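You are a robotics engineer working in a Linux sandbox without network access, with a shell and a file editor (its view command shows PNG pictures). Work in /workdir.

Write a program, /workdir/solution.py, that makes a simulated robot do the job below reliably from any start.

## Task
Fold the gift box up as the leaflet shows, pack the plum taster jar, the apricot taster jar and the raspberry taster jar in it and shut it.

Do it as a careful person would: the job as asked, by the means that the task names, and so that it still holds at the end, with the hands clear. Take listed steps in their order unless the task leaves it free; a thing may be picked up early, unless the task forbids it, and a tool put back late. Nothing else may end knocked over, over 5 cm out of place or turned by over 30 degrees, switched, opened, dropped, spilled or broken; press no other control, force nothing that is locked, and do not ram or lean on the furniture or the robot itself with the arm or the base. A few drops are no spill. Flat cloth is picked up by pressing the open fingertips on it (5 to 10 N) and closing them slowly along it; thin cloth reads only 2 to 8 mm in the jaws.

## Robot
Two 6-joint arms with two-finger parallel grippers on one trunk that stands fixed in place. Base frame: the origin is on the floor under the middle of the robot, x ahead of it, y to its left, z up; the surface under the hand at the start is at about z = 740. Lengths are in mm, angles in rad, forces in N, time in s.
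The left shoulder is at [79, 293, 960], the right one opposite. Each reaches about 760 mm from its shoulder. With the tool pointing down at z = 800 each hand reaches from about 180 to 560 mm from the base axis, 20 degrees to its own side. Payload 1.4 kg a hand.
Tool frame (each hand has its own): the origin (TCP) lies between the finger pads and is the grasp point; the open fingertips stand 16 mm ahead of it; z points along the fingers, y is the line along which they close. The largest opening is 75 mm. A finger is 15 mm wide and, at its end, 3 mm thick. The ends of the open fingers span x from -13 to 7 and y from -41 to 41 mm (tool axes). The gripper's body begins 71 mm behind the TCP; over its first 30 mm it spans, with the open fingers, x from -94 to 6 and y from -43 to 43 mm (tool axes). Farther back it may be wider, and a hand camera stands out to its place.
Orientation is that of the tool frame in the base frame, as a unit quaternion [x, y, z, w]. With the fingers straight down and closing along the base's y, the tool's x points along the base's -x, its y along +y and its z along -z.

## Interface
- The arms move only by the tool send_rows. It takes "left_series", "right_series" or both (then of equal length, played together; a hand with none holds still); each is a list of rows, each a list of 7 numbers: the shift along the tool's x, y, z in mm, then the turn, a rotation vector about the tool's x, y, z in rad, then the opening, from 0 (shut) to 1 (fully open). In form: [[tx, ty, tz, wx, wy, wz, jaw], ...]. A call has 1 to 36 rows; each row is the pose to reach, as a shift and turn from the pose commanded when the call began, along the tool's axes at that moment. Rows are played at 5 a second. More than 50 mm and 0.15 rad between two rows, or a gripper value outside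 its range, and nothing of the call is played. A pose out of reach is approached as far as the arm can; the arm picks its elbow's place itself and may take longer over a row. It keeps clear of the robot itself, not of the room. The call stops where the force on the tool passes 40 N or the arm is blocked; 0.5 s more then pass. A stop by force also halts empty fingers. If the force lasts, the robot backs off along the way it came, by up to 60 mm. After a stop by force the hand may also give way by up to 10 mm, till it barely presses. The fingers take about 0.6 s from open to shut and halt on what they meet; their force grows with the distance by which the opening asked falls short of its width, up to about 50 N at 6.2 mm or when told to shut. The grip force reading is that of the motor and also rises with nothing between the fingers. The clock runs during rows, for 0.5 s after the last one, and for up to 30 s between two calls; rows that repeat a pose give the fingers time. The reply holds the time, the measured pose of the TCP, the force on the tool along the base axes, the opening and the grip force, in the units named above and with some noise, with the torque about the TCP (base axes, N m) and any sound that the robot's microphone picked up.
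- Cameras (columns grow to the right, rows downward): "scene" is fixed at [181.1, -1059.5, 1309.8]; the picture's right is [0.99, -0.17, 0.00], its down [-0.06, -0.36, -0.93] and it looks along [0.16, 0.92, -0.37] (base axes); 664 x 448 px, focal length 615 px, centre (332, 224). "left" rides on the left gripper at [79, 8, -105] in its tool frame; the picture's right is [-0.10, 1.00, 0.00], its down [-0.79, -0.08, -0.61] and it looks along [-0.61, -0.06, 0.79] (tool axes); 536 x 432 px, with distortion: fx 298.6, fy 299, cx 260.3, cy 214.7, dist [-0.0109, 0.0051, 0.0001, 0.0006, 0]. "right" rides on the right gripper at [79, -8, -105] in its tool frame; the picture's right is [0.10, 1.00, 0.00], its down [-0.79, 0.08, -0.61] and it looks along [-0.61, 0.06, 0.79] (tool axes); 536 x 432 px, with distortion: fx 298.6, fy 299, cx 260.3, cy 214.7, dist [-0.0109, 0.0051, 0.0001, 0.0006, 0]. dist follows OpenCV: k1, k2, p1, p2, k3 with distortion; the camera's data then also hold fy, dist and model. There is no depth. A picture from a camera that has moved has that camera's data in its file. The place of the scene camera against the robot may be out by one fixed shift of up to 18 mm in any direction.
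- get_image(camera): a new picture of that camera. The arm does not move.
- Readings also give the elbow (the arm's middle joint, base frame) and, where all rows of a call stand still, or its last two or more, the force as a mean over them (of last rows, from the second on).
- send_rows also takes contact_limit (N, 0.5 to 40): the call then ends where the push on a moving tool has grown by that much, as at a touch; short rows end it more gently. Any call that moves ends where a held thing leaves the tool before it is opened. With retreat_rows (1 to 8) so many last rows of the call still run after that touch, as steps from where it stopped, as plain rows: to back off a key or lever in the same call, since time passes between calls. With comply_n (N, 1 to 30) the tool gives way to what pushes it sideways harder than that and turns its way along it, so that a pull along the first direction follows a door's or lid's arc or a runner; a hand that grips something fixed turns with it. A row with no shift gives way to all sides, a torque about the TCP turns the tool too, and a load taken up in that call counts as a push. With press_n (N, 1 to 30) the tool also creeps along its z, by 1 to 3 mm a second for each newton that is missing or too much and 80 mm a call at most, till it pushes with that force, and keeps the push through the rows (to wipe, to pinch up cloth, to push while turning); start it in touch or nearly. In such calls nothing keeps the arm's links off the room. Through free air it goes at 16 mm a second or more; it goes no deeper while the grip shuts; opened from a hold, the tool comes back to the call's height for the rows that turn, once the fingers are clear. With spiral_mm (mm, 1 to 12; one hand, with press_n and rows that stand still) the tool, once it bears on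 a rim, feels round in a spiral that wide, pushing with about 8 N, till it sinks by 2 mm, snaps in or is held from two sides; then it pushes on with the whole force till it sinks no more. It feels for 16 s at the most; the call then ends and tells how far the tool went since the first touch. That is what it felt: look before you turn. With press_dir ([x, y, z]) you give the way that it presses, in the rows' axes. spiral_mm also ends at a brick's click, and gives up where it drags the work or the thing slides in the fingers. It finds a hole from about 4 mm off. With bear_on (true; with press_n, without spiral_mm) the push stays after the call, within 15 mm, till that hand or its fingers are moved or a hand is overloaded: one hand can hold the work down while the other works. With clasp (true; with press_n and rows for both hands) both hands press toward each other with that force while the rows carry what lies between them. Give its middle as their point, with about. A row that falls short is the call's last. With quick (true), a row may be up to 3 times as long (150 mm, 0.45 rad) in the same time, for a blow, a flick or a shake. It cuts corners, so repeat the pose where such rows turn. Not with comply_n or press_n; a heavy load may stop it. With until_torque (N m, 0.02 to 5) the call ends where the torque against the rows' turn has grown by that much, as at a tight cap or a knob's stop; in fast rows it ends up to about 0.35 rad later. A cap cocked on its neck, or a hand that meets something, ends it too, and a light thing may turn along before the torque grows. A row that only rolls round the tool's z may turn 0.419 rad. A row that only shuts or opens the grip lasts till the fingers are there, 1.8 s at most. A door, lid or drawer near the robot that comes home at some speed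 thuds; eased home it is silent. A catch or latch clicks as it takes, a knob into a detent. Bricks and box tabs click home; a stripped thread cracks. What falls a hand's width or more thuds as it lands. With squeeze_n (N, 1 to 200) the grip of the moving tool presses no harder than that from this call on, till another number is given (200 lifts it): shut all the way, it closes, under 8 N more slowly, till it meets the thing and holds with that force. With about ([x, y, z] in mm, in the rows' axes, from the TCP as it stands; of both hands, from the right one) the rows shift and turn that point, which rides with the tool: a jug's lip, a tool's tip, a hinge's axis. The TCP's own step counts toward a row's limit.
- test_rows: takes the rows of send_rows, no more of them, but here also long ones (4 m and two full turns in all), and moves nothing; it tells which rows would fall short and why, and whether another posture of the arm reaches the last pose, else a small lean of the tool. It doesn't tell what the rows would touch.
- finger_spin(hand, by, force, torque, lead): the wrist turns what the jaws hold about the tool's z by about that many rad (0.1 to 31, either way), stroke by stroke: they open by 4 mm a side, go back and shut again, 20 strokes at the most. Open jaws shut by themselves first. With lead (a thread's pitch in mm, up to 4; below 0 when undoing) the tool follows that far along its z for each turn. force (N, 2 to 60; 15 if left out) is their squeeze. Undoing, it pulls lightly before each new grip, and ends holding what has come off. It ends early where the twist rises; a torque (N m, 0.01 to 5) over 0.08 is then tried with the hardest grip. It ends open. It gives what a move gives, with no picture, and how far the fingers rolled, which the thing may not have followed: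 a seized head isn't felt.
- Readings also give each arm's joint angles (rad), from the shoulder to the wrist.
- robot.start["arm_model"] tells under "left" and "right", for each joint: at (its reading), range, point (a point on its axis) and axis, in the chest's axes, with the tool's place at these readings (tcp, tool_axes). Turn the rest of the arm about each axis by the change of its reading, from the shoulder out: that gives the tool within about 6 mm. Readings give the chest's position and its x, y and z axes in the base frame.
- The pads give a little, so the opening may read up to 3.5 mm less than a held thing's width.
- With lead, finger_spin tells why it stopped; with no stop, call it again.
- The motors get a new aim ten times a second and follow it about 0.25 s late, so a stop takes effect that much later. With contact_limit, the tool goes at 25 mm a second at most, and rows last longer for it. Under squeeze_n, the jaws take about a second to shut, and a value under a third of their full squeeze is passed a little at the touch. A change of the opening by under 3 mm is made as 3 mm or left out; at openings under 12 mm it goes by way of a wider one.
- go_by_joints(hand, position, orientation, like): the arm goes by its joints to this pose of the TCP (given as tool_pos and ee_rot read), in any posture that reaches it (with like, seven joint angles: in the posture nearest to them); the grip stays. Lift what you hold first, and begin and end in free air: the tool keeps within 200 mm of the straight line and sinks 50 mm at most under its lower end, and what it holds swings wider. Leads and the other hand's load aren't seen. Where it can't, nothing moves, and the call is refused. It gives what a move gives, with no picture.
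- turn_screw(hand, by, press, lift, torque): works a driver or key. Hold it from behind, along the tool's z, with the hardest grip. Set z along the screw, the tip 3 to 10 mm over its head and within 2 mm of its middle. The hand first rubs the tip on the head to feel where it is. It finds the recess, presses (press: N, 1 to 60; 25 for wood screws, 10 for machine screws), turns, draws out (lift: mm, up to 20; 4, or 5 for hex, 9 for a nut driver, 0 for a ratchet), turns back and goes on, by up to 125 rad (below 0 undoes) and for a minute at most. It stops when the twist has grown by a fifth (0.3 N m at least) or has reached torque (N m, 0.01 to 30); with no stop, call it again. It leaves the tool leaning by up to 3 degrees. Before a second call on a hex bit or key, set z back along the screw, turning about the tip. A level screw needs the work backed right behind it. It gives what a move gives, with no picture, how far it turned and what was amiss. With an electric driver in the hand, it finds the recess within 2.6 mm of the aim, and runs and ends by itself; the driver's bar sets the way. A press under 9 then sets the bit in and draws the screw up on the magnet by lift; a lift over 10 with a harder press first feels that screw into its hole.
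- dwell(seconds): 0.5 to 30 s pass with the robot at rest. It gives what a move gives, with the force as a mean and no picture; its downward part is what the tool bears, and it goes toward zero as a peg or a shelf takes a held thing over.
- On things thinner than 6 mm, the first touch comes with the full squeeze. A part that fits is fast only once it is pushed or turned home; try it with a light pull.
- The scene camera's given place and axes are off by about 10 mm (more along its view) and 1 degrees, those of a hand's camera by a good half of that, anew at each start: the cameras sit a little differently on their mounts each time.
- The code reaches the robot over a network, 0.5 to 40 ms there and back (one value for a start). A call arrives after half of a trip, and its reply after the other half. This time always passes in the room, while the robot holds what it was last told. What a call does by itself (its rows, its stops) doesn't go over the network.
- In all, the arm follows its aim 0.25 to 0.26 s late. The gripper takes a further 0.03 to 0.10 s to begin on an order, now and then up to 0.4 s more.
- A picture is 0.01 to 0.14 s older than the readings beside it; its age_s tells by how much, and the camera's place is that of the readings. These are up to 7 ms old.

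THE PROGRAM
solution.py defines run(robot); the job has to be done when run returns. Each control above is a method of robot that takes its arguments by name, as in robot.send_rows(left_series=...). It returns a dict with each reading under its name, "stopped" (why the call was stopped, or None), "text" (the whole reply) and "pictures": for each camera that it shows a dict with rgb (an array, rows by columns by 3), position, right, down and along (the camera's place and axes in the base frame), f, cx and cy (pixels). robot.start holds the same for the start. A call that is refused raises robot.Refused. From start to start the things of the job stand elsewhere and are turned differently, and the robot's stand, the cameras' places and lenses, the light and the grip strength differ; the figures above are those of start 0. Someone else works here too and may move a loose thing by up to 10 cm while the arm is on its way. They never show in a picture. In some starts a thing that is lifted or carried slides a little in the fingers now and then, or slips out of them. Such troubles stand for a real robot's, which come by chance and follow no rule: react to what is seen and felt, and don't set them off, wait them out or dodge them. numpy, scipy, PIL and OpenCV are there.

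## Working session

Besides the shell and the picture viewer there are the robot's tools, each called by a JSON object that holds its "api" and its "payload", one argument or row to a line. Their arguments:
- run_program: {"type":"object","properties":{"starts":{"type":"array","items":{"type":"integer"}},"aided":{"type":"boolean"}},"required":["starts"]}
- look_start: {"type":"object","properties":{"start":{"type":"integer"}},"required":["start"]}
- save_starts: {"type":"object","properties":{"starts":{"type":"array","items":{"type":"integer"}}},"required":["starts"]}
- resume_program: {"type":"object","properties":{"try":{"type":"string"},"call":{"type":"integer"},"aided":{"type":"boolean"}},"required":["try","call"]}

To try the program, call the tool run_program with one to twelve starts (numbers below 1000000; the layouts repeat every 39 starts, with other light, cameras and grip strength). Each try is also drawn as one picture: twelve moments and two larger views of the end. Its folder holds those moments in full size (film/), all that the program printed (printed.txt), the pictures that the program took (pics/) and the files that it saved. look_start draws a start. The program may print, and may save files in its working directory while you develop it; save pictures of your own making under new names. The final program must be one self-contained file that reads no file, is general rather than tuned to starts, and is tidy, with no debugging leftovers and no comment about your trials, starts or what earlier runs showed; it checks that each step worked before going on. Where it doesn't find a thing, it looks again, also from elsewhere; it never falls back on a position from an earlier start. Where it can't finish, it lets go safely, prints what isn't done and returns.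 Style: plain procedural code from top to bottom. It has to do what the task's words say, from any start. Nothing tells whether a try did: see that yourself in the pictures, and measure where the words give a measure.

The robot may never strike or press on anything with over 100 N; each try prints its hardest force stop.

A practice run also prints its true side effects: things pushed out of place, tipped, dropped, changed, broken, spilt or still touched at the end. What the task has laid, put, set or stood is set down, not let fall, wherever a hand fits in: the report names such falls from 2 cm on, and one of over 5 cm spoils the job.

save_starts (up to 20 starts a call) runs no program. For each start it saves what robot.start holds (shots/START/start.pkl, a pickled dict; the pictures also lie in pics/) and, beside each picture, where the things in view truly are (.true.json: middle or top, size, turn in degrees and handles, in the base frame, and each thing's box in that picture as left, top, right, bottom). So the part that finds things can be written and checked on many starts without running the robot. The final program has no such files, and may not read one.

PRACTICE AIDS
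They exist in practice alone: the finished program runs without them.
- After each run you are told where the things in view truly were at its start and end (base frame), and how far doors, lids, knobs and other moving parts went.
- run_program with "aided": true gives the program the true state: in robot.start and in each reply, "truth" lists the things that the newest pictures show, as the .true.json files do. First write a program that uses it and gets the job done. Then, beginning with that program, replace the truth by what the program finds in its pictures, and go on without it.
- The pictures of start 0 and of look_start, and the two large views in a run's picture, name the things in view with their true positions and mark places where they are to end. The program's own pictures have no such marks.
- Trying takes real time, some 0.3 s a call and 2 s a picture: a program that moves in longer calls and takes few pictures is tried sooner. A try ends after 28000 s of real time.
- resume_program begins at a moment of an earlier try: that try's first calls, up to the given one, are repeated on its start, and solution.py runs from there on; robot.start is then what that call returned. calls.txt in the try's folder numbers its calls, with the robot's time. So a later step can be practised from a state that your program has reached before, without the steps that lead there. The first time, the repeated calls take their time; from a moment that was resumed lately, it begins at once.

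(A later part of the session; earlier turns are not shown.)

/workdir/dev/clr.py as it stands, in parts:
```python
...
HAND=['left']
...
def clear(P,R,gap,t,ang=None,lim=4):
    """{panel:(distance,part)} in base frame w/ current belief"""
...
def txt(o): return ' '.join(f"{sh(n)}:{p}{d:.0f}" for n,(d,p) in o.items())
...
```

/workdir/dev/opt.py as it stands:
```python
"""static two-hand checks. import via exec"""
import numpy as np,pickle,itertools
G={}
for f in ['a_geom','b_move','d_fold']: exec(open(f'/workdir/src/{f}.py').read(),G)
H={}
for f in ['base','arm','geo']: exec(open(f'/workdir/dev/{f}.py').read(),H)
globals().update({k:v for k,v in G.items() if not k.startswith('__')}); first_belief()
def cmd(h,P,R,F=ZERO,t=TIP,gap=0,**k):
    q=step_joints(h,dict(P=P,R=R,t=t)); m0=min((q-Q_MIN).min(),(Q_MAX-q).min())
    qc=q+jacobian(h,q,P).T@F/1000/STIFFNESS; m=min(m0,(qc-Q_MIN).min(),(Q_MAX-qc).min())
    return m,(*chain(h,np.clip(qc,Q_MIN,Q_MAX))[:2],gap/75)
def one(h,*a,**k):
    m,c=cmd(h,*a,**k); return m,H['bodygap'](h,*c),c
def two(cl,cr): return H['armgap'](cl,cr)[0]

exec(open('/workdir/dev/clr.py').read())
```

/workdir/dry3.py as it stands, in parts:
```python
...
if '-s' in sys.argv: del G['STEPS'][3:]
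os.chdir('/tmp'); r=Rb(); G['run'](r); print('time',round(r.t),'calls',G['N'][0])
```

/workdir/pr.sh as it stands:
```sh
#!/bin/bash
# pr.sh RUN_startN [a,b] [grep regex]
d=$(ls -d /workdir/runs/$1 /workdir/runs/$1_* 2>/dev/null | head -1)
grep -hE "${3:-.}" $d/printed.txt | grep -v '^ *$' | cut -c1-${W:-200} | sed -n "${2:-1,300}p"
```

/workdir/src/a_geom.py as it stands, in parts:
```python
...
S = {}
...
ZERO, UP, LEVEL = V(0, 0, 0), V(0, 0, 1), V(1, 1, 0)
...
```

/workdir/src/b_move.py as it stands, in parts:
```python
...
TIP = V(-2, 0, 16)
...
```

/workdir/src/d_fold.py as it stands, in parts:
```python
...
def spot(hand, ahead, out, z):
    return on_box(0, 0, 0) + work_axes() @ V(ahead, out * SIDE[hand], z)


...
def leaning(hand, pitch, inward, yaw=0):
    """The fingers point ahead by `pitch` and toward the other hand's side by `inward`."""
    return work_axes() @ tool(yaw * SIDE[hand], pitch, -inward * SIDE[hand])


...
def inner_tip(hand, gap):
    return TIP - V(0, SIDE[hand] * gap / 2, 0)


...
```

```bash
cd /workdir; cat > /tmp/h.py <<'E'
exec(open('/workdir/dev/opt.py').read())
exec(open('/workdir/src/e_side.py').read(),G); globals().update({k:v for k,v in G.items() if not k.startswith('__')})
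for x,y in ((412,-15),(437,-35),(437,15),(455,-30)):
    S['x'][:3]=x,y,-90
    for h in ('right',):
      HAND[0]=h
      for back in (86,90):
        ang={'back':back,'front':88,'lid':1,'tuck':15,'back ear':88,'front ear':88}
        print(x,y,back,end=': ')
        for ahead,pitch in ((-8,22),(-8,24),(-8,26),(-14,24),(-8,28)):
            P,R=spot(h,ahead,45,0),leaning(h,pitch,12)
            o=clear(P,R,0,TIP,ang,20); o={k:v for k,v in o.items() if k in('lid','tuck','front','back') or 'wing' in k}
            print('[%d %d %.2f'%(ahead,pitch,one(h,P,R,F=-16*UP)[0]),txt(o),end='] ')
        print()
S['x'][:3]=437,-15,-90; h='right'
for back in (86,90):
  ang={'back':back,'front':88,'lid':1,'tuck':15,'back ear':88,'front ear':88}
  for pitch in (22,24,26):
    print(back,pitch,end=' ')
    for out,z,gap,lean in ((83,53,32,58),(70,43,38,20),(69,32,38,8),(74,24,30,0),(82,22,20,0),(90,19,9,0)):
        o=clear(spot(h,-2,out,z),leaning(h,pitch,lean),gap,inner_tip(h,gap),ang,20); o={k:v for k,v in o.items() if k in('lid','tuck') or 'wing' in k}
        print('[',txt(o),end='] ')
    print()
E
python3 /tmp/h.py; ./pr.sh 079_start29 | grep -B6 -A4 '#246 !' | cut -c1-220
```

```text
412 -15 86: [-8 22 0.97 front:fing-10 lid:body14 tuck:motor-1 rw:body14] [-8 24 0.94 front:fing-8 lid:body18 tuck:motor2 rw:body18] [-8 26 0.90 front:fing-5 tuck:motor9] [-14 24 0.91 front:fing-2 tuck:motor8] [-8 28 0.87 front:fing-3 tuck:motor16] 
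412 -15 90: [-8 22 0.97 front:fing-10 lid:body7 tuck:motor-2 rw:body7] [-8 24 0.94 front:fing-8 lid:body11 tuck:motor0 rw:body11] [-8 26 0.90 front:fing-5 lid:body15 tuck:motor-1 rw:body15] [-14 24 0.91 front:fing-2 lid:body17 tuck:motor-1 rw:body17] [-8 28 0.87 front:fing-3 lid:body19 tuck:motor2 rw:body19] 
437 -35 86: [-8 22 1.03 front:fing-10 lid:body14 tuck:motor-0 rw:body14] [-8 24 0.99 front:fing-8 lid:body18 tuck:motor-0 rw:body18] [-8 26 0.95 front:fing-5 tuck:motor6] [-14 24 0.96 front:fing-2 tuck:motor6] [-8 28 0.91 front:fing-3 tuck:motor14] 
437 -35 90: [-8 22 1.03 front:fing-10 lid:body7 tuck:motor-1 rw:body7] [-8 24 0.99 front:fing-8 lid:body11 tuck:motor-1 rw:body11] [-8 26 0.95 front:fing-5 lid:body15 tuck:motor-0 rw:body15] [-14 24 0.96 front:fing-2 lid:body17 tuck:motor-1 rw:body17] [-8 28 0.91 front:fing-3 lid:body19 tuck:motor-1 rw:body19] 
437 15 86: [-8 22 1.16 front:fing-10 lid:body14 tuck:motor-0 rw:body14] [-8 24 1.12 front:fing-8 lid:body18 tuck:motor3 rw:body18] [-8 26 1.09 front:fing-5 tuck:motor10] [-14 24 1.10 front:fing-2 tuck:motor9] [-8 28 1.05 front:fing-3 tuck:motor17] 
437 15 90: [-8 22 1.16 front:fing-10 lid:body7 tuck:motor-1 rw:body7] [-8 24 1.12 front:fing-8 lid:body11 tuck:motor-1 rw:body11] [-8 26 1.09 front:fing-5 lid:body15 tuck:motor-0 rw:body15] [-14 24 1.10 front:fing-2 lid:body17 tuck:motor-1 rw:body17] [-8 28 1.05 front:fing-3 lid:body19 tuck:motor2 rw:body19] 
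455 -30 86: [-8 22 1.12 front:fing-10 lid:body14 tuck:motor-1 rw:body14] [-8 24 1.08 front:fing-8 lid:body18 tuck:motor-1 rw:body18] [-8 26 1.04 front:fing-5 tuck:motor6] [-14 24 1.05 front:fing-2 tuck:motor5] [-8 28 1.00 front:fing-3 tuck:motor13] 
455 -30 90: [-8 22 1.12 front:fing-10 lid:body7 tuck:motor-1 rw:body7] [-8 24 1.08 front:fing-8 lid:body11 tuck:motor-1 rw:body11] [-8 26 1.04 front:fing-5 lid:body15 tuck:motor-1 rw:body15] [-14 24 1.05 front:fing-2 lid:body17 tuck:motor-1 rw:body17] [-8 28 1.00 front:fing-3 lid:body19 tuck:motor-1 rw:body19] 
86 22 [ ] [ lid:body11 tuck:body12 rw:body10] [ lid:body10 tuck:motor7 rw:body10] [ lid:body10 tuck:motor-1 rw:body10] [ lid:body10 tuck:motor-1 rw:body10] [ lid:body10 tuck:motor-0 rw:body10] 
86 24 [ ] [ lid:body15 tuck:body15 rw:body15] [ lid:body14 tuck:motor12 rw:body14] [ lid:body14 tuck:motor1 rw:body14] [ lid:body14 tuck:motor0 rw:body14] [ lid:body14 tuck:motor-0 rw:body14] 
86 26 [ ] [ lid:body19 tuck:body19 rw:body19] [ lid:body19 tuck:motor15 rw:body18] [ lid:body18 tuck:motor5 rw:body18] [ lid:body18 tuck:motor5 rw:body18] [ lid:body18 tuck:motor3 rw:body18] 
90 22 [ ] [ lid:body-0 tuck:body3 rw:body1] [ lid:body0 tuck:body5 rw:body0] [ lid:body0 tuck:motor-1 rw:body0] [ lid:body0 tuck:motor-1 rw:body0] [ lid:body0 tuck:motor-1 rw:body0] 
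90 24 [ ] [ lid:body4 tuck:body5 rw:body6] [ lid:body4 tuck:motor6 rw:body4] [ lid:body4 tuck:motor0 rw:body4] [ lid:body4 tuck:motor0 rw:body4] [ lid:body4 tuck:motor-0 rw:body4] 
90 26 [ ] [ lid:body8 tuck:body8 rw:body10] [ lid:body8 tuck:motor10 rw:body8] [ lid:body8 tuck:motor-0 rw:body8] [ lid:body8 tuck:motor-1 rw:body8] [ lid:body8 tuck:motor-1 rw:body8] 
#235 open r tip[95 -3 34] err[0 -1 5] op15 front=88 back=88
#236 back r tip[85 -3 54] err[3 -1 -4] op32
#237 ridge r tip[87 -5 45] err[4 -3 -8] op34 rt=94 ri=86
#238 set r tip[81 -8 40] err[1 -6 -11] op44
#244 seen 863 de[-1.4 0.8 0.3] lfe-10 lt+3 li-7 rfe-9 rt-16 ri+6 GROSS | tuck=16
#245 > l raise_side
#246 ! r tip[39 6 9] err[0 0 0] op0 box=[437 -35 -88] STOP row 20 (right hand): the force on the tool passed its limit at 40 N (
#246 HALT STOP row 20 (right hand): the force on the tool passed its limit at 40 N (
#254 seen 871 de[-1.7 0.7 0.5] lfe-10 lt+6 li-10 GROSS |
#257 > l raise_side
#258 hold r tip[46 -12 2] err[1 -4 2] op0
```

```bash
cd /workdir; grep -h -B2 -A6 "held thing left" runs/07[69]_start*/printed.txt runs/080_start*/printed.txt | grep -v '^ *$' | grep -E "held thing|carried|jar" | cut -c1-230 | head -50
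```

```text
#288 jar [506 520 740] [510 520 740]
#290 picked l tip[-553 67 36] err[-2 2 1] op42 ajar=[505 514 759]
#291 ! l tip[-411 36 52] err[0 0 0] op0 ajar=[493 410 758] STOP row 5 (left hand): the held thing left the tool; the commanded pose i
#291 carried l tip[-411 36 52] err[0 0 0] op0 STOP row 5 (left hand): the held thing left the tool; the commanded pose i
#305 jars [410 -430]e5 [495 415]e5
#308 jar [494 416 740] [495 415 740]
#310 picked l tip[-447 56 36] err[0 1 1] op42 ajar=[493 411 759]
#17 jar [514 -238 740] [515 -245 740]
#20 ! r tip[293 114 58] err[0 0 0] op22 rjar=[520 -320 758] STOP row 7 (right hand): the held thing left the tool; the commanded pose 
#20 carried r tip[293 114 58] err[0 0 0] op22 STOP row 7 (right hand): the held thing left the tool; the commanded pose 
#27 jars [510 155]e6 [640 165]e4 [520 -320]e0
#32 jar [521 -317 740] [520 -320 740]
#34 picked r tip[248 115 32] err[-1 -3 -3] op42 rjar=[519 -319 759]
#35 carried r tip[353 112 32] err[1 -1 -1] op42 rjar=[524 -422 759]
#42 jars [510 155]e6 [640 175]e8 [525 -425]e3 rjar=[524 -422 758]
#45 jar [514 151 740] [510 155 740]
#363 jar [470 -423 740] [470 -420 740]
#365 picked r tip[427 32 36] err[0 1 1] op42 rjar=[470 -412 759]
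#366 ! r tip[293 2 53] err[0 0 0] op12 rjar=[454 -301 758] STOP row 5 (right hand): the held thing left the tool; the commanded pose 
#366 carried r tip[293 2 53] err[0 0 0] op12 STOP row 5 (right hand): the held thing left the tool; the commanded pose 
#373 seen 857 de[-0.7 -4.1 0.5] | rjar=[455 -309 758]
#380 jars [455 -315]e6
#383 jar [455 -316 740] [455 -315 740]
#385 picked r tip[321 19 35] err[0 1 0] op42 rjar=[455 -307 759]
#304 jar [423 428 740] [420 425 740]
#306 picked l tip[-416 3 34] err[-2 0 -1] op42 ajar=[421 421 759]
#307 ! l tip[-239 -16 55] err[0 0 0] op12 ajar=[410 303 758] STOP row 6 (left hand): the held thing left the tool; the commanded pose i
#307 carried l tip[-239 -16 55] err[0 0 0] op12 STOP row 6 (left hand): the held thing left the tool; the commanded pose i
#321 jars [450 -425]e4 [410 310]e7 [540 430]e12
#324 jar [414 307 740] [410 310 740]
#326 picked l tip[-295 -13 34] err[-1 -1 -1] op42 ajar=[411 303 759]
#333 jar [394 -415 740] [413 -418 740] rjar=[395 -410 758]
#335 picked r tip[391 -36 36] err[-1 1 1] op42 rjar=[395 -409 759]
#336 ! r tip[269 -27 55] err[0 0 0] op0 rjar=[404 -341 758] STOP row 5 (right hand): the held thing left the tool; the commanded pose 
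#336 carried r tip[269 -27 55] err[0 0 0] op0 STOP row 5 (right hand): the held thing left the tool; the commanded pose 
#350 jars [400 -345]e6
#353 jar [404 -345 740] [400 -345 740]
#355 picked r tip[322 -31 33] err[0 -3 -2] op42 rjar=[404 -341 759]
#371 jar [417 -424 740] [420 -425 740]
#373 picked r tip[400 -13 36] err[0 1 1] op42 rjar=[420 -419 759]
#374 ! r tip[219 -21 55] err[0 0 0] op12 rjar=[426 -266 758] STOP row 7 (right hand): the held thing left the tool; the commanded pose 
#374 carried r tip[219 -21 55] err[0 0 0] op12 STOP row 7 (right hand): the held thing left the tool; the commanded pose 
#388 jars [425 -270]e4
#391 jar [425 -267 740] [425 -270 740]
#393 picked r tip[245 -5 34] err[-1 2 -1] op42 rjar=[426 -265 758]
#17 jar [367 447 740] [370 445 740]
#20 ! l tip[-263 42 52] err[0 0 0] op0 pjar=[371 441 758] STOP row 5 (left hand): the held thing left the tool; the commanded pose i
#20 carried l tip[-263 42 52] err[0 0 0] op0 STOP row 5 (left hand): the held thing left the tool; the commanded pose i
#27 jars [435 -130]e1 [375 450]e10 [490 365]e6
#32 jar [374 450 740] [375 450 740]
```

```bash
cd /workdir; cat > /tmp/lifts.py <<'E'
import sys,re
src=open('/workdir/dry3.py').read()
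src=src.replace("os.chdir('/tmp');","""
_ch=G['carrying_height']
def ch(jar,goal,others):
    h=_ch(jar,goal,others); print('LIFT',sys._getframe(1).f_code.co_name,h-35,jar[:2].round(),goal[:2].round(),[int(G['gap_to_way'](o,jar,goal)) for o in others]); return h
G['carrying_height']=ch
G['STEPS'][2:]=[(lambda:(S['x'].__setitem__(slice(0,3),(435,-10,-90)),True)[1],''),G['STEPS'][7]]
os.chdir('/tmp');""")
exec(src)
E
for s in $(seq 0 38); do python3 /tmp/lifts.py $s 2>&1 | grep -E 'LIFT|Error' | sed "s/.*LIFT/$s/" > /tmp/l_$s.txt & if (( s % 2 == 1 )); then wait; fi; done; wait; cat /tmp/l_*.txt | awk '{print $2,$3}' | sort | uniq -c; cat /tmp/l_*.txt | grep " 47 "
```

```text
    113 pack 16
      4 pack 47
    102 park 16
     10 park 47
0 park 47 [289. 261.] [415. 420.] [48, 543]
0 park 47 [380. 301.] [525. 420.] [563, 69]
11 pack 47 [377. 493.] [410. 175.] [79, 595]
13 park 47 [459. 178.] [460. 420.] [73, 679]
13 park 47 [530. 252.] [500. 525.] [763, 51]
2 park 47 [567. 198.] [390. 475.] [624, 54]
21 park 47 [634. 169.] [400. 455.] [59, 601]
26 park 47 [537. 128.] [540. 420.] [44, 552]
28 pack 47 [363. 513.] [410. 175.] [53, 597]
31 park 47 [267. 379.] [360. 520.] [72, 572]
31 pack 47 [358. 518.] [410. 175.] [41, 595]
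37 park 47 [296. 340.] [375. 500.] [490, 52]
37 pack 47 [372. 498.] [410. 175.] [72, 595]
4 park 47 [545. 247.] [500. 525.] [561, 61]
```

{"api": "run_program", "payload": {
  "starts": [40,41,42,44,46,61,58,50,64,68,52,56],
  "aided": true
}}

```text
start 40: the program ran to its end; ended at 905 s after 427 calls; force stops 0; side effects: none; picture: runs/081_start40/film.png
truly, at the start (base frame, mm): gift box middle [333.0, -15.0, 741.0], turned 19.0 degrees; plum taster jar middle [287.0, 446.0, 758.0], turned 143.0 degrees; gift box inside top [332.0, -11.0, 743.0], turned 19.0 degrees; apricot taster jar middle [366.0, 535.0, 758.0], turned 147.0 degrees; raspberry taster jar middle [297.0, -209.0, 758.0], turned 153.0 degrees; gift box back wall middle [306.0, 62.0, 741.0], turned to -0.0 degrees (shut 90.0, open 0.0); gift box left outer wall middle [214.0, -57.0, 741.0], turned to -0.0 degrees (shut 90.0, open 0.0); gift box left back ear middle [195.0, 21.0, 741.0], turned to 0.0 degrees (shut 90.0, open 0.0); gift box left wall top middle [185.0, -67.0, 741.0], turned to -0.0 degrees (shut 90.0, open 0.0); gift box front wall middle [360.0, -92.0, 741.0], turned to -0.0 degrees (shut 90.0, open 0.0); gift box left front ear middle [248.0, -130.0, 741.0], turned to -0.0 degrees (shut 90.0, open 0.0); gift box left inner wall middle [157.0, -77.0, 741.0], turned to -0.0 degrees (shut 90.0, open 0.0); gift box lid middle [280.0, 137.0, 741.0], turned to -0.0 degrees (shut 90.0, open 0.0); gift box left lid wing middle [178.0, 103.0, 741.0], turned to 0.0 degrees (shut 90.0, open 0.0); gift box tuck flap middle [254.0, 209.0, 741.0], turned to -0.0 degrees (shut 90.0, open 0.0); gift box right back ear middle [418.0, 100.0, 741.0], turned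 to 0.0 degrees (shut 90.0, open 0.0)
truly, at the end (base frame, mm): gift box middle [419.0, 130.0, 741.0], turned -65.0 degrees; plum taster jar middle [441.0, 128.0, 761.0], turned 129.0 degrees; gift box inside top [423.0, 132.0, 743.0], turned -65.0 degrees; apricot taster jar middle [390.0, 148.0, 761.0], turned 138.0 degrees; raspberry taster jar middle [422.0, 74.0, 761.0], turned 156.0 degrees; gift box left lid wing middle [409.0, 222.0, 848.0], turned to 89.4 degrees (shut 90.0, open 0.0); gift box left wall top middle [378.0, 216.0, 796.0], turned to 93.6 degrees (shut 90.0, open 0.0); gift box left outer wall middle [377.0, 219.0, 769.0], turned to 89.5 degrees (shut 90.0, open 0.0); gift box left inner wall middle [380.0, 213.0, 769.0], turned to 85.7 degrees (shut 90.0, open 0.0); gift box tuck flap middle [441.0, 141.0, 910.0], turned to 62.5 degrees (shut 90.0, open 0.0); gift box lid middle [465.0, 152.0, 849.0], turned to 4.1 degrees (shut 90.0, open 0.0); gift box front wall middle [370.0, 107.0, 769.0], turned to 89.8 degrees (shut 90.0, open 0.0); gift box back wall middle [468.0, 153.0, 769.0], turned to 90.0 degrees (shut 90.0, open 0.0); gift box right lid wing middle [484.0, 64.0, 848.0], turned to 89.9 degrees (shut 90.0, open 0.0); gift box right wall top middle [460.0, 44.0, 796.0], turned to 93.1 degrees (shut 90.0, open 0.0); gift box right inner wall middle [458.0, 48.0, 769.0], turned to 86.1 degrees (shut 90.0, open 0.0)
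truly, parts that move: gift box back wall turns from 90 (shut) to 0 (open) degrees: -0 at the start, -0.1 to 150 on the way, 90 at the end; gift box left outer wall turns from 90 (shut) to 0 (open) degrees: -0 at the start, -0.2 to 90.5 on the way, 89.5 at the end; gift box left back ear turns from 90 (shut) to 0 (open) degrees: 0 at the start, -29.2 to 162.7 on the way, 89.7 at the end; gift box left wall top turns from 90 (shut) to 0 (open) degrees: -0 at the start, -0 to 99.1 on the way, 93.6 at the end; gift box front wall turns from 90 (shut) to 0 (open) degrees: -0 at the start, -0 to 150.1 on the way, 89.8 at the end; gift box left front ear turns from 90 (shut) to 0 (open) degrees: -0 at the start, -31.4 to 169.7 on the way, 89.5 at the end; gift box left inner wall turns from 90 (shut) to 0 (open) degrees: -0 at the start, -0 to 109.2 on the way, 85.7 at the end; gift box lid turns from 90 (shut) to 0 (open) degrees: -0 at the start, -8.6 to 12.7 on the way, 4.1 at the end

start 41: the program ran to its end; ended at 1399 s after 728 calls; force stops 1, the hardest at 40 N; side effects: none; picture: runs/081_start41/film.png
truly, at the start (base frame, mm): gift box middle [417.0, -24.0, 741.0], turned -61.0 degrees; plum taster jar middle [490.0, 249.0, 758.0], turned -83.0 degrees; gift box inside top [420.0, -22.0, 743.0], turned -61.0 degrees; apricot taster jar middle [570.0, 197.0, 758.0], turned -153.0 degrees; raspberry taster jar middle [475.0, -300.0, 758.0], turned -170.0 degrees; gift box front wall middle [346.0, -64.0, 741.0], turned to 0.0 degrees (shut 90.0, open 0.0); gift box right front ear middle [405.0, -167.0, 741.0], turned to -0.0 degrees (shut 90.0, open 0.0); gift box right outer wall middle [479.0, -134.0, 741.0], turned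 to -0.0 degrees (shut 90.0, open 0.0); gift box left front ear middle [289.0, 39.0, 741.0], turned to -0.0 degrees (shut 90.0, open 0.0); gift box right wall top middle [494.0, -161.0, 741.0], turned to 0.0 degrees (shut 90.0, open 0.0); gift box right inner wall middle [509.0, -187.0, 741.0], turned to 0.0 degrees (shut 90.0, open 0.0); gift box left outer wall middle [355.0, 85.0, 741.0], turned to -0.0 degrees (shut 90.0, open 0.0); gift box back wall middle [488.0, 16.0, 741.0], turned to -0.0 degrees (shut 90.0, open 0.0); gift box right back ear middle [545.0, -88.0, 741.0], turned to 0.0 degrees (shut 90.0, open 0.0); gift box left wall top middle [340.0, 112.0, 741.0], turned to 0.0 degrees (shut 90.0, open 0.0); gift box left inner wall middle [325.0, 139.0, 741.0], turned to 0.0 degrees (shut 90.0, open 0.0)
truly, at the end (base frame, mm): gift box middle [415.0, -40.0, 741.0], turned -91.0 degrees; plum taster jar middle [496.0, 418.0, 758.0], turned -62.0 degrees; gift box inside top [419.0, -40.0, 743.0], turned -91.0 degrees; apricot taster jar middle [396.0, 463.0, 758.0], turned -117.0 degrees; raspberry taster jar middle [442.0, -424.0, 758.0], turned 157.0 degrees; gift box right wall top middle [414.0, -172.0, 788.0], turned to 38.6 degrees (shut 90.0, open 0.0); gift box right inner wall middle [414.0, -146.0, 800.0], turned to 72.1 degrees (shut 90.0, open 0.0); gift box right front ear middle [378.0, -136.0, 771.0], turned to 85.3 degrees (shut 90.0, open 0.0); gift box right outer wall middle [414.0, -155.0, 763.0], turned to 51.9 degrees (shut 90.0, open 0.0); gift box right lid wing middle [486.0, -147.0, 848.0], turned to -0.7 degrees (shut 90.0, open 0.0); gift box left inner wall middle [417.0, 146.0, 751.0], turned to 17.0 degrees (shut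 90.0, open 0.0); gift box right back ear middle [449.0, -137.0, 771.0], turned to 83.9 degrees (shut 90.0, open 0.0); gift box left wall top middle [417.0, 117.0, 742.0], turned to 0.3 degrees (shut 90.0, open 0.0); gift box left front ear middle [381.0, 57.0, 771.0], turned to 87.0 degrees (shut 90.0, open 0.0); gift box left outer wall middle [416.0, 86.0, 742.0], turned to 0.7 degrees (shut 90.0, open 0.0); gift box front wall middle [356.0, -39.0, 768.0], turned to 79.8 degrees (shut 90.0, open 0.0)
truly, parts that move: gift box front wall turns from 90 (shut) to 0 (open) degrees: 0 at the start, 0 to 141 on the way, 79.8 at the end; gift box right front ear turns from 90 (shut) to 0 (open) degrees: -0 at the start, -11.7 to 166.5 on the way, 85.3 at the end; gift box right outer wall turns from 90 (shut) to 0 (open) degrees: -0 at the start, -0.2 to 93.2 on the way, 51.9 at the end; gift box left front ear turns from 90 (shut) to 0 (open) degrees: -0 at the start, -11.7 to 169.2 on the way, 87 at the end; gift box right wall top turns from 90 (shut) to 0 (open) degrees: 0 at the start, 0 to 71.2 on the way, 38.6 at the end; gift box right inner wall turns from 90 (shut) to 0 (open) degrees: 0 at the start, -0.1 to 120.4 on the way, 72.1 at the end; gift box left outer wall turns from 90 (shut) to 0 (open) degrees: -0 at the start, -0.2 to 0.7 on the way, 0.7 at the end; gift box back wall turns from 90 (shut) to 0 (open) degrees: -0 at the start, -0.1 to 149.6 on the way, 80.8 at the end

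start 42: the program ran to its end; ended at 793 s after 388 calls; force stops 0; side effects: none; picture: runs/081_start42/film.png
truly, at the start (base frame, mm): gift box middle [295.0, 102.0, 741.0], turned -107.0 degrees; plum taster jar middle [407.0, 353.0, 758.0], turned 118.0 degrees; gift box inside top [299.0, 101.0, 743.0], turned -107.0 degrees; apricot taster jar middle [526.0, 339.0, 758.0], turned 1.0 degrees; raspberry taster jar middle [252.0, -133.0, 758.0], turned 63.0 degrees; gift box right outer wall middle [259.0, -19.0, 741.0], turned to -0.0 degrees (shut 90.0, open 0.0); gift box right wall top middle [250.0, -49.0, 741.0], turned to 0.0 degrees (shut 90.0, open 0.0); gift box right inner wall middle [242.0, -78.0, 741.0], turned to 0.0 degrees (shut 90.0, open 0.0); gift box right back ear middle [338.0, -35.0, 741.0], turned to 0.0 degrees (shut 90.0, open 0.0); gift box right front ear middle [185.0, 11.0, 741.0], turned to -0.0 degrees (shut 90.0, open 0.0); gift box back wall middle [374.0, 78.0, 741.0], turned to -0.0 degrees (shut 90.0, open 0.0); gift box right lid wing middle [420.0, -47.0, 741.0], turned to 0.0 degrees (shut 90.0, open 0.0); gift box front wall middle [218.0, 125.0, 741.0], turned to 0.0 degrees (shut 90.0, open 0.0); gift box left front ear middle [253.0, 238.0, 741.0], turned to -0.0 degrees (shut 90.0, open 0.0); gift box left wall top middle [340.0, 252.0, 741.0], turned to 0.0 degrees (shut 90.0, open 0.0); gift box left inner wall middle [349.0, 281.0, 741.0], turned to 0.0 degrees (shut 90.0, open 0.0)
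truly, at the end (base frame, mm): gift box left wall top middle [434.0, 96.0, 796.0], turned to 94.4 degrees (shut 90.0, open 0.0); gift box right wall top middle [438.0, -95.0, 796.0], turned to 93.9 degrees (shut 90.0, open 0.0); gift box left outer wall middle [434.0, 99.0, 769.0], turned to 89.5 degrees (shut 90.0, open 0.0); gift box left inner wall middle [434.0, 92.0, 769.0], turned to 84.8 degrees (shut 90.0, open 0.0); gift box left lid wing middle [435.0, 87.0, 774.0], turned to 89.8 degrees (shut 90.0, open 0.0); gift box right outer wall middle [439.0, -98.0, 769.0], turned to 89.5 degrees (shut 90.0, open 0.0); gift box right inner wall middle [438.0, -91.0, 769.0], turned to 85.3 degrees (shut 90.0, open 0.0); gift box right lid wing middle [439.0, -87.0, 774.0], turned to 89.6 degrees (shut 90.0, open 0.0); gift box front wall middle [382.0, -1.0, 769.0], turned to 89.1 degrees (shut 90.0, open 0.0); gift box tuck flap middle [385.0, -1.0, 768.0], turned to 88.4 degrees (shut 90.0, open 0.0); gift box lid middle [437.0, 0.0, 794.0], turned to 91.1 degrees (shut 90.0, open 0.0); gift box back wall middle [490.0, 2.0, 769.0], turned to 91.4 degrees (shut 90.0, open 0.0)
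truly, parts that move: gift box right outer wall turns from 90 (shut) to 0 (open) degrees: -0 at the start, -0.2 to 91.3 on the way, 89.5 at the end; gift box right wall top turns from 90 (shut) to 0 (open) degrees: 0 at the start, 0 to 95 on the way, 93.9 at the end; gift box right inner wall turns from 90 (shut) to 0 (open) degrees: 0 at the start, 0 to 111.2 on the way, 85.3 at the end; gift box right back ear turns from 90 (shut) to 0 (open) degrees: 0 at the start, -30.2 to 164.4 on the way, 89.5 at the end; gift box right front ear turns from 90 (shut) to 0 (open) degrees: -0 at the start, -22.6 to 168.6 on the way, 89.4 at the end; gift box back wall turns from 90 (shut) to 0 (open) degrees: -0 at the start, -0 to 150.2 on the way, 91.4 at the end; gift box right lid wing turns from 90 (shut) to 0 (open) degrees: 0 at the start, -1.4 to 172 on the way, 89.6 at the end; gift box front wall turns from 90 (shut) to 0 (open) degrees: 0 at the start, 0 to 147 on the way, 89.1 at the end

start 44: the program ran to its end; ended at 856 s after 428 calls; force stops 0; side effects: none; picture: runs/081_start44/film.png
truly, at the start (base frame, mm): gift box middle [291.0, 11.0, 741.0], turned -26.0 degrees; plum taster jar middle [253.0, 357.0, 758.0], turned -90.0 degrees; gift box inside top [293.0, 14.0, 743.0], turned -26.0 degrees; apricot taster jar middle [428.0, 345.0, 758.0], turned -45.0 degrees; raspberry taster jar middle [393.0, -235.0, 758.0], turned 84.0 degrees; gift box front wall middle [255.0, -62.0, 741.0], turned to 0.0 degrees (shut 90.0, open 0.0); gift box tuck flap middle [397.0, 224.0, 741.0], turned to -0.0 degrees (shut 90.0, open 0.0); gift box left lid wing middle [267.0, 204.0, 741.0], turned to 0.0 degrees (shut 90.0, open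 0.0); gift box back wall middle [328.0, 84.0, 741.0], turned to -0.0 degrees (shut 90.0, open 0.0); gift box left front ear middle [150.0, -9.0, 741.0], turned to -0.0 degrees (shut 90.0, open 0.0); gift box right front ear middle [362.0, -113.0, 741.0], turned to -0.0 degrees (shut 90.0, open 0.0); gift box left outer wall middle [178.0, 67.0, 741.0], turned to -0.0 degrees (shut 90.0, open 0.0); gift box right outer wall middle [404.0, -45.0, 741.0], turned to -0.0 degrees (shut 90.0, open 0.0); gift box lid middle [363.0, 156.0, 741.0], turned to -0.0 degrees (shut 90.0, open 0.0); gift box left wall top middle [151.0, 80.0, 741.0], turned to -0.0 degrees (shut 90.0, open 0.0); gift box right wall top middle [432.0, -59.0, 741.0], turned to 0.0 degrees (shut 90.0, open 0.0)
truly, at the end (base frame, mm): gift box right wall top middle [431.0, -128.0, 796.0], turned to 94.2 degrees (shut 90.0, open 0.0); gift box right outer wall middle [431.0, -131.0, 769.0], turned to 89.5 degrees (shut 90.0, open 0.0); gift box right lid wing middle [431.0, -119.0, 774.0], turned to 89.6 degrees (shut 90.0, open 0.0); gift box right inner wall middle [431.0, -124.0, 769.0], turned to 85.1 degrees (shut 90.0, open 0.0); gift box left wall top middle [429.0, 63.0, 796.0], turned to 94.3 degrees (shut 90.0, open 0.0); gift box left outer wall middle [429.0, 66.0, 769.0], turned to 89.5 degrees (shut 90.0, open 0.0); gift box left inner wall middle [429.0, 59.0, 769.0], turned to 84.9 degrees (shut 90.0, open 0.0); gift box front wall middle [376.0, -33.0, 769.0], turned to 89.1 degrees (shut 90.0, open 0.0); gift box left lid wing middle [429.0, 55.0, 774.0], turned to 89.9 degrees (shut 90.0, open 0.0); gift box tuck flap middle [379.0, -33.0, 768.0], turned to 88.4 degrees (shut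 90.0, open 0.0); gift box lid middle [430.0, -32.0, 794.0], turned to 91.2 degrees (shut 90.0, open 0.0); gift box back wall middle [483.0, -32.0, 769.0], turned to 91.4 degrees (shut 90.0, open 0.0)
truly, parts that move: gift box front wall turns from 90 (shut) to 0 (open) degrees: 0 at the start, -0.1 to 145.9 on the way, 89.1 at the end; gift box tuck flap turns from 90 (shut) to 0 (open) degrees: -0 at the start, -0 to 129.4 on the way, 88.4 at the end; gift box left lid wing turns from 90 (shut) to 0 (open) degrees: 0 at the start, 0 to 172 on the way, 89.9 at the end; gift box back wall turns from 90 (shut) to 0 (open) degrees: -0 at the start, -0.1 to 150.1 on the way, 91.4 at the end; gift box left front ear turns from 90 (shut) to 0 (open) degrees: -0 at the start, -19.5 to 167.4 on the way, 89.5 at the end; gift box right front ear turns from 90 (shut) to 0 (open) degrees: -0 at the start, -19.5 to 167.4 on the way, 89.4 at the end; gift box left outer wall turns from 90 (shut) to 0 (open) degrees: -0 at the start, -0.2 to 90.4 on the way, 89.5 at the end; gift box right outer wall turns from 90 (shut) to 0 (open) degrees: -0 at the start, -0.2 to 91.5 on the way, 89.5 at the end

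start 46: the program ran to its end; ended at 863 s after 422 calls; force stops 0; side effects: none; picture: runs/081_start46/film.png
truly, at the start (base frame, mm): gift box middle [335.0, 66.0, 741.0], turned -89.0 degrees; plum taster jar middle [453.0, 370.0, 758.0], turned 124.0 degrees; gift box inside top [339.0, 66.0, 743.0], turned -89.0 degrees; apricot taster jar middle [570.0, 417.0, 758.0], turned -39.0 degrees; raspberry taster jar middle [465.0, -207.0, 758.0], turned -98.0 degrees; gift box right front ear middle [256.0, -53.0, 741.0], turned to -0.0 degrees (shut 90.0, open 0.0); gift box right outer wall middle [336.0, -60.0, 741.0], turned to -0.0 degrees (shut 90.0, open 0.0); gift box right wall top middle [337.0, -90.0, 741.0], turned to 0.0 degrees (shut 90.0, open 0.0); gift box front wall middle [254.0, 65.0, 741.0], turned to -0.0 degrees (shut 90.0, open 0.0); gift box right inner wall middle [337.0, -121.0, 741.0], turned to 0.0 degrees (shut 90.0, open 0.0); gift box right back ear middle [416.0, -51.0, 741.0], turned to 0.0 degrees (shut 90.0, open 0.0); gift box back wall middle [417.0, 67.0, 741.0], turned to -0.0 degrees (shut 90.0, open 0.0); gift box left inner wall middle [333.0, 254.0, 741.0], turned to 0.0 degrees (shut 90.0, open 0.0); gift box left wall top middle [333.0, 223.0, 741.0], turned to 0.0 degrees (shut 90.0, open 0.0); gift box left front ear middle [253.0, 184.0, 741.0], turned to -0.0 degrees (shut 90.0, open 0.0); gift box left outer wall middle [333.0, 192.0, 741.0], turned to -0.0 degrees (shut 90.0, open 0.0)
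truly, at the end (base frame, mm): gift box right wall top middle [462.0, -116.0, 796.0], turned to 94.0 degrees (shut 90.0, open 0.0); gift box right outer wall middle [462.0, -119.0, 769.0], turned to 89.5 degrees (shut 90.0, open 0.0); gift box right inner wall middle [462.0, -112.0, 769.0], turned to 85.2 degrees (shut 90.0, open 0.0); gift box left wall top middle [451.0, 74.0, 796.0], turned to 93.5 degrees (shut 90.0, open 0.0); gift box left outer wall middle [451.0, 78.0, 769.0], turned to 89.5 degrees (shut 90.0, open 0.0); gift box left inner wall middle [451.0, 70.0, 769.0], turned to 85.7 degrees (shut 90.0, open 0.0); gift box left lid wing middle [452.0, 66.0, 774.0], turned to 90.1 degrees (shut 90.0, open 0.0); gift box front wall middle [402.0, -24.0, 769.0], turned to 89.1 degrees (shut 90.0, open 0.0); gift box tuck flap middle [405.0, -24.0, 768.0], turned to 88.4 degrees (shut 90.0, open 0.0); gift box lid middle [457.0, -21.0, 794.0], turned to 91.2 degrees (shut 90.0, open 0.0); gift box back wall middle [510.0, -18.0, 769.0], turned to 91.3 degrees (shut 90.0, open 0.0)
truly, parts that move: gift box right front ear turns from 90 (shut) to 0 (open) degrees: -0 at the start, -26.6 to 167.5 on the way, 89.4 at the end; gift box right outer wall turns from 90 (shut) to 0 (open) degrees: -0 at the start, -0.1 to 91.3 on the way, 89.5 at the end; gift box right wall top turns from 90 (shut) to 0 (open) degrees: 0 at the start, 0 to 94.9 on the way, 94 at the end; gift box front wall turns from 90 (shut) to 0 (open) degrees: -0 at the start, -0 to 148.2 on the way, 89.1 at the end; gift box right inner wall turns from 90 (shut) to 0 (open) degrees: 0 at the start, 0 to 111.4 on the way, 85.2 at the end; gift box right back ear turns from 90 (shut) to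 0 (open) degrees: 0 at the start, -28.7 to 162.3 on the way, 89.5 at the end; gift box back wall turns from 90 (shut) to 0 (open) degrees: -0 at the start, -0.1 to 149.7 on the way, 91.3 at the end; gift box left inner wall turns from 90 (shut) to 0 (open) degrees: 0 at the start, -0.3 to 105.6 on the way, 85.7 at the end

start 61: the program ran to its end; ended at 857 s after 420 calls; force stops 0; side effects: none; picture: runs/081_start61/film.png
truly, at the start (base frame, mm): gift box middle [264.0, 17.0, 741.0], turned -121.0 degrees; plum taster jar middle [379.0, 276.0, 758.0], turned -174.0 degrees; gift box inside top [268.0, 15.0, 743.0], turned -121.0 degrees; apricot taster jar middle [502.0, 172.0, 758.0], turned 149.0 degrees; raspberry taster jar middle [386.0, -404.0, 758.0], turned 178.0 degrees; gift box left inner wall middle [362.0, 177.0, 741.0], turned to 0.0 degrees (shut 90.0, open 0.0); gift box left wall top middle [346.0, 151.0, 741.0], turned to 0.0 degrees (shut 90.0, open 0.0); gift box right back ear middle [271.0, -126.0, 741.0], turned to 0.0 degrees (shut 90.0, open 0.0); gift box left outer wall middle [330.0, 124.0, 741.0], turned to -0.0 degrees (shut 90.0, open 0.0); gift box back wall middle [334.0, -26.0, 741.0], turned to -0.0 degrees (shut 90.0, open 0.0); gift box right lid wing middle [347.0, -159.0, 741.0], turned to 0.0 degrees (shut 90.0, open 0.0); gift box lid middle [402.0, -67.0, 741.0], turned to -0.0 degrees (shut 90.0, open 0.0); gift box left back ear middle [394.0, 76.0, 741.0], turned to 0.0 degrees (shut 90.0, open 0.0); gift box left front ear middle [258.0, 160.0, 741.0], turned to -0.0 degrees (shut 90.0, open 0.0); gift box right outer wall middle [199.0, -91.0, 741.0], turned to -0.0 degrees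 (shut 90.0, open 0.0); gift box right wall top middle [183.0, -117.0, 741.0], turned to 0.0 degrees (shut 90.0, open 0.0)
truly, at the end (base frame, mm): gift box right wall top middle [433.0, -115.0, 796.0], turned to 93.3 degrees (shut 90.0, open 0.0); gift box right outer wall middle [433.0, -118.0, 769.0], turned to 89.5 degrees (shut 90.0, open 0.0); gift box right inner wall middle [433.0, -111.0, 769.0], turned to 86.0 degrees (shut 90.0, open 0.0); gift box right lid wing middle [433.0, -106.0, 774.0], turned to 90.0 degrees (shut 90.0, open 0.0); gift box left wall top middle [425.0, 76.0, 796.0], turned to 93.4 degrees (shut 90.0, open 0.0); gift box left outer wall middle [425.0, 79.0, 769.0], turned to 89.5 degrees (shut 90.0, open 0.0); gift box left inner wall middle [425.0, 72.0, 769.0], turned to 85.8 degrees (shut 90.0, open 0.0); gift box left lid wing middle [425.0, 67.0, 774.0], turned to 90.0 degrees (shut 90.0, open 0.0); gift box front wall middle [375.0, -22.0, 769.0], turned to 89.1 degrees (shut 90.0, open 0.0); gift box tuck flap middle [378.0, -22.0, 768.0], turned to 88.4 degrees (shut 90.0, open 0.0); gift box lid middle [429.0, -19.0, 794.0], turned to 91.2 degrees (shut 90.0, open 0.0); gift box back wall middle [482.0, -17.0, 769.0], turned to 91.4 degrees (shut 90.0, open 0.0)
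truly, parts that move: gift box left inner wall turns from 90 (shut) to 0 (open) degrees: 0 at the start, 0 to 110 on the way, 85.8 at the end; gift box left wall top turns from 90 (shut) to 0 (open) degrees: 0 at the start, 0 to 98.3 on the way, 93.4 at the end; gift box right back ear turns from 90 (shut) to 0 (open) degrees: 0 at the start, -26.8 to 161.5 on the way, 89.5 at the end; gift box left outer wall turns from 90 (shut) to 0 (open) degrees: -0 at the start, -0.2 to 90.3 on the way, 89.5 at the end; gift box back wall turns from 90 (shut) to 0 (open) degrees: -0 at the start, -0.2 to 148.9 on the way, 91.4 at the end; gift box right lid wing turns from 90 (shut) to 0 (open) degrees: 0 at the start, -1 to 171.9 on the way, 90 at the end; gift box lid turns from 90 (shut) to 0 (open) degrees: -0 at the start, -6.1 to 91.2 on the way, 91.2 at the end; gift box left back ear turns from 90 (shut) to 0 (open) degrees: 0 at the start, -26.8 to 161.8 on the way, 89.5 at the end

start 58: the program ran to its end; ended at 888 s after 434 calls; force stops 0; side effects: none; picture: runs/081_start58/film.png
truly, at the start (base frame, mm): gift box middle [471.0, 159.0, 741.0], turned -104.0 degrees; plum taster jar middle [439.0, 356.0, 758.0], turned 5.0 degrees; gift box inside top [475.0, 158.0, 743.0], turned -104.0 degrees; apricot taster jar middle [630.0, 378.0, 758.0], turned -137.0 degrees; raspberry taster jar middle [529.0, -187.0, 758.0], turned 27.0 degrees; gift box right front ear middle [364.0, 64.0, 741.0], turned to -0.0 degrees (shut 90.0, open 0.0); gift box right inner wall middle [425.0, -23.0, 741.0], turned to 0.0 degrees (shut 90.0, open 0.0); gift box right wall top middle [432.0, 7.0, 741.0], turned to 0.0 degrees (shut 90.0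, open 0.0); gift box right outer wall middle [440.0, 36.0, 741.0], turned to -0.0 degrees (shut 90.0, open 0.0); gift box front wall middle [393.0, 179.0, 741.0], turned to 0.0 degrees (shut 90.0, open 0.0); gift box left front ear middle [423.0, 293.0, 741.0], turned to -0.0 degrees (shut 90.0, open 0.0); gift box right back ear middle [519.0, 24.0, 741.0], turned to 0.0 degrees (shut 90.0, open 0.0); gift box left outer wall middle [503.0, 281.0, 741.0], turned to -0.0 degrees (shut 90.0, open 0.0); gift box left wall top middle [510.0, 310.0, 741.0], turned to 0.0 degrees (shut 90.0, open 0.0); gift box left inner wall middle [518.0, 340.0, 741.0], turned to 0.0 degrees (shut 90.0, open 0.0); gift box back wall middle [550.0, 138.0, 741.0], turned to -0.0 degrees (shut 90.0, open 0.0)
truly, at the end (base frame, mm): gift box left wall top middle [433.0, 101.0, 796.0], turned to 94.4 degrees (shut 90.0, open 0.0); gift box right wall top middle [434.0, -90.0, 796.0], turned to 93.3 degrees (shut 90.0, open 0.0); gift box left outer wall middle [433.0, 104.0, 769.0], turned to 89.5 degrees (shut 90.0, open 0.0); gift box left inner wall middle [433.0, 97.0, 769.0], turned to 84.8 degrees (shut 90.0, open 0.0); gift box left lid wing middle [433.0, 93.0, 774.0], turned to 89.4 degrees (shut 90.0, open 0.0); gift box right outer wall middle [434.0, -93.0, 769.0], turned to 89.5 degrees (shut 90.0, open 0.0); gift box right inner wall middle [434.0, -86.0, 769.0], turned to 85.9 degrees (shut 90.0, open 0.0); gift box right lid wing middle [434.0, -82.0, 774.0], turned to 89.7 degrees (shut 90.0, open 0.0); gift box front wall middle [379.0, 5.0, 769.0], turned to 89.1 degrees (shut 90.0, open 0.0); gift box tuck flap middle [382.0, 5.0, 768.0], turned to 88.4 degrees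 (shut 90.0, open 0.0); gift box lid middle [434.0, 5.0, 794.0], turned to 91.2 degrees (shut 90.0, open 0.0); gift box back wall middle [487.0, 6.0, 769.0], turned to 91.4 degrees (shut 90.0, open 0.0)
truly, parts that move: gift box right front ear turns from 90 (shut) to 0 (open) degrees: -0 at the start, -24.4 to 168.6 on the way, 89.4 at the end; gift box right inner wall turns from 90 (shut) to 0 (open) degrees: 0 at the start, -0.1 to 110 on the way, 85.9 at the end; gift box right wall top turns from 90 (shut) to 0 (open) degrees: 0 at the start, 0 to 95 on the way, 93.3 at the end; gift box right outer wall turns from 90 (shut) to 0 (open) degrees: -0 at the start, -0.3 to 90.7 on the way, 89.5 at the end; gift box front wall turns from 90 (shut) to 0 (open) degrees: 0 at the start, 0 to 147.7 on the way, 89.1 at the end; gift box left front ear turns from 90 (shut) to 0 (open) degrees: -0 at the start, -24.4 to 167.9 on the way, 89.5 at the end; gift box right back ear turns from 90 (shut) to 0 (open) degrees: 0 at the start, -30.5 to 162.6 on the way, 89.5 at the end; gift box left outer wall turns from 90 (shut) to 0 (open) degrees: -0 at the start, -0.2 to 90.4 on the way, 89.5 at the end

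start 50: the program ran to its end; ended at 824 s after 463 calls; force stops 1, the hardest at 40 N; side effects: none; picture: runs/081_start50/film.png
truly, at the start (base frame, mm): gift box middle [385.0, 103.0, 741.0], turned 63.0 degrees; plum taster jar middle [352.0, 360.0, 758.0], turned 180.0 degrees; gift box inside top [381.0, 105.0, 743.0], turned 63.0 degrees; apricot taster jar middle [446.0, 369.0, 758.0], turned 5.0 degrees; raspberry taster jar middle [352.0, -202.0, 758.0], turned -145.0 degrees; gift box left inner wall middle [301.0, -65.0, 741.0], turned to 0.0 degrees (shut 90.0, open 0.0); gift box left wall top middle [315.0, -38.0, 741.0], turned to 0.0 degrees (shut 90.0, open 0.0); gift box left outer wall middle [329.0, -10.0, 741.0], turned to -0.0 degrees (shut 90.0, open 0.0); gift box left back ear middle [260.0, 33.0, 741.0], turned to 0.0 degrees (shut 90.0, open 0.0); gift box left front ear middle [404.0, -39.0, 741.0], turned to -0.0 degrees (shut 90.0, open 0.0); gift box left lid wing middle [192.0, 79.0, 741.0], turned to 0.0 degrees (shut 90.0, open 0.0); gift box right lid wing middle [288.0, 271.0, 741.0], turned to 0.0 degrees (shut 90.0, open 0.0); gift box back wall middle [312.0, 139.0, 741.0], turned to -0.0 degrees (shut 90.0, open 0.0); gift box right back ear middle [366.0, 245.0, 741.0], turned to 0.0 degrees (shut 90.0, open 0.0); gift box front wall middle [458.0, 67.0, 741.0], turned to 0.0 degrees (shut 90.0, open 0.0); gift box lid middle [241.0, 175.0, 741.0], turned to -0.0 degrees (shut 90.0, open 0.0)
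truly, at the end (base frame, mm): gift box middle [434.0, 6.0, 741.0], turned -88.0 degrees; gift box inside top [438.0, 6.0, 743.0], turned -88.0 degrees; apricot taster jar middle [409.0, 42.0, 761.0], turned -1.0 degrees; raspberry taster jar middle [449.0, 8.0, 761.0], turned -161.0 degrees; gift box left wall top middle [430.0, 101.0, 796.0], turned to 94.6 degrees (shut 90.0, open 0.0); gift box left lid wing middle [486.0, 115.0, 850.0], turned to 0.6 degrees (shut 90.0, open 0.0); gift box left outer wall middle [429.0, 104.0, 769.0], turned to 89.5 degrees (shut 90.0, open 0.0); gift box right front ear middle [407.0, -90.0, 768.0], turned to 89.5 degrees (shut 90.0, open 0.0); gift box right wall top middle [438.0, -89.0, 796.0], turned to 94.0 degrees (shut 90.0, open 0.0); gift box left inner wall middle [430.0, 97.0, 769.0], turned to 84.6 degrees (shut 90.0, open 0.0); gift box right lid wing middle [495.0, -99.0, 850.0], turned to 0.5 degrees (shut 90.0, open 0.0); gift box right outer wall middle [438.0, -93.0, 769.0], turned to 89.5 degrees (shut 90.0, open 0.0); gift box right inner wall middle [437.0, -85.0, 769.0], turned to 85.2 degrees (shut 90.0, open 0.0); gift box right back ear middle [468.0, -88.0, 768.0], turned to 89.5 degrees (shut 90.0, open 0.0); gift box tuck flap middle [487.0, 8.0, 925.0], turned to 14.8 degrees (shut 90.0, open 0.0); gift box front wall middle [379.0, 4.0, 769.0], turned to 89.4 degrees (shut 90.0, open 0.0)
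truly, parts that move: gift box left inner wall turns from 90 (shut) to 0 (open) degrees: 0 at the start, 0 to 106.8 on the way, 84.6 at the end; gift box left wall top turns from 90 (shut) to 0 (open) degrees: 0 at the start, -0.5 to 99.1 on the way, 94.6 at the end; gift box left outer wall turns from 90 (shut) to 0 (open) degrees: -0 at the start, -0.2 to 90.4 on the way, 89.5 at the end; gift box left back ear turns from 90 (shut) to 0 (open) degrees: 0 at the start, -29.4 to 161.9 on the way, 89.5 at the end; gift box left front ear turns from 90 (shut) to 0 (open) degrees: -0 at the start, -29.2 to 167.5 on the way, 89.5 at the end; gift box left lid wing turns from 90 (shut) to 0 (open) degrees: 0 at the start, 0 to 0.7 on the way, 0.6 at the end; gift box right lid wing turns from 90 (shut) to 0 (open) degrees: 0 at the start, 0 to 0.5 on the way, 0.5 at the end; gift box back wall turns from 90 (shut) to 0 (open) degrees: -0 at the start, -0.2 to 149.9 on the way, 89.2 at the end

start 64: the program ran to its end; ended at 982 s after 524 calls; force stops 1, the hardest at 40 N; side effects: gift box right side is still touched; picture: runs/081_start64/film.png
truly, at the start (base frame, mm): gift box middle [298.0, 156.0, 741.0], turned 150.0 degrees; plum taster jar middle [318.0, 306.0, 758.0], turned 161.0 degrees; gift box inside top [296.0, 152.0, 743.0], turned 150.0 degrees; apricot taster jar middle [486.0, 361.0, 758.0], turned 150.0 degrees; raspberry taster jar middle [453.0, -220.0, 758.0], turned -23.0 degrees; gift box front wall middle [338.0, 226.0, 741.0], turned to 0.0 degrees (shut 90.0, open 0.0); gift box lid middle [218.0, 15.0, 741.0], turned to -0.0 degrees (shut 90.0, open 0.0); gift box right front ear middle [235.0, 284.0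, 741.0], turned to -0.0 degrees (shut 90.0, open 0.0); gift box back wall middle [258.0, 85.0, 741.0], turned to -0.0 degrees (shut 90.0, open 0.0); gift box left lid wing middle [311.0, -38.0, 741.0], turned to 0.0 degrees (shut 90.0, open 0.0); gift box left back ear middle [362.0, 28.0, 741.0], turned to 0.0 degrees (shut 90.0, open 0.0); gift box tuck flap middle [181.0, -51.0, 741.0], turned to -0.0 degrees (shut 90.0, open 0.0); gift box right outer wall middle [188.0, 218.0, 741.0], turned to -0.0 degrees (shut 90.0, open 0.0); gift box right wall top middle [162.0, 233.0, 741.0], turned to -0.0 degrees (shut 90.0, open 0.0); gift box left outer wall middle [408.0, 94.0, 741.0], turned to -0.0 degrees (shut 90.0, open 0.0); gift box left front ear middle [441.0, 167.0, 741.0], turned to -0.0 degrees (shut 90.0, open 0.0)
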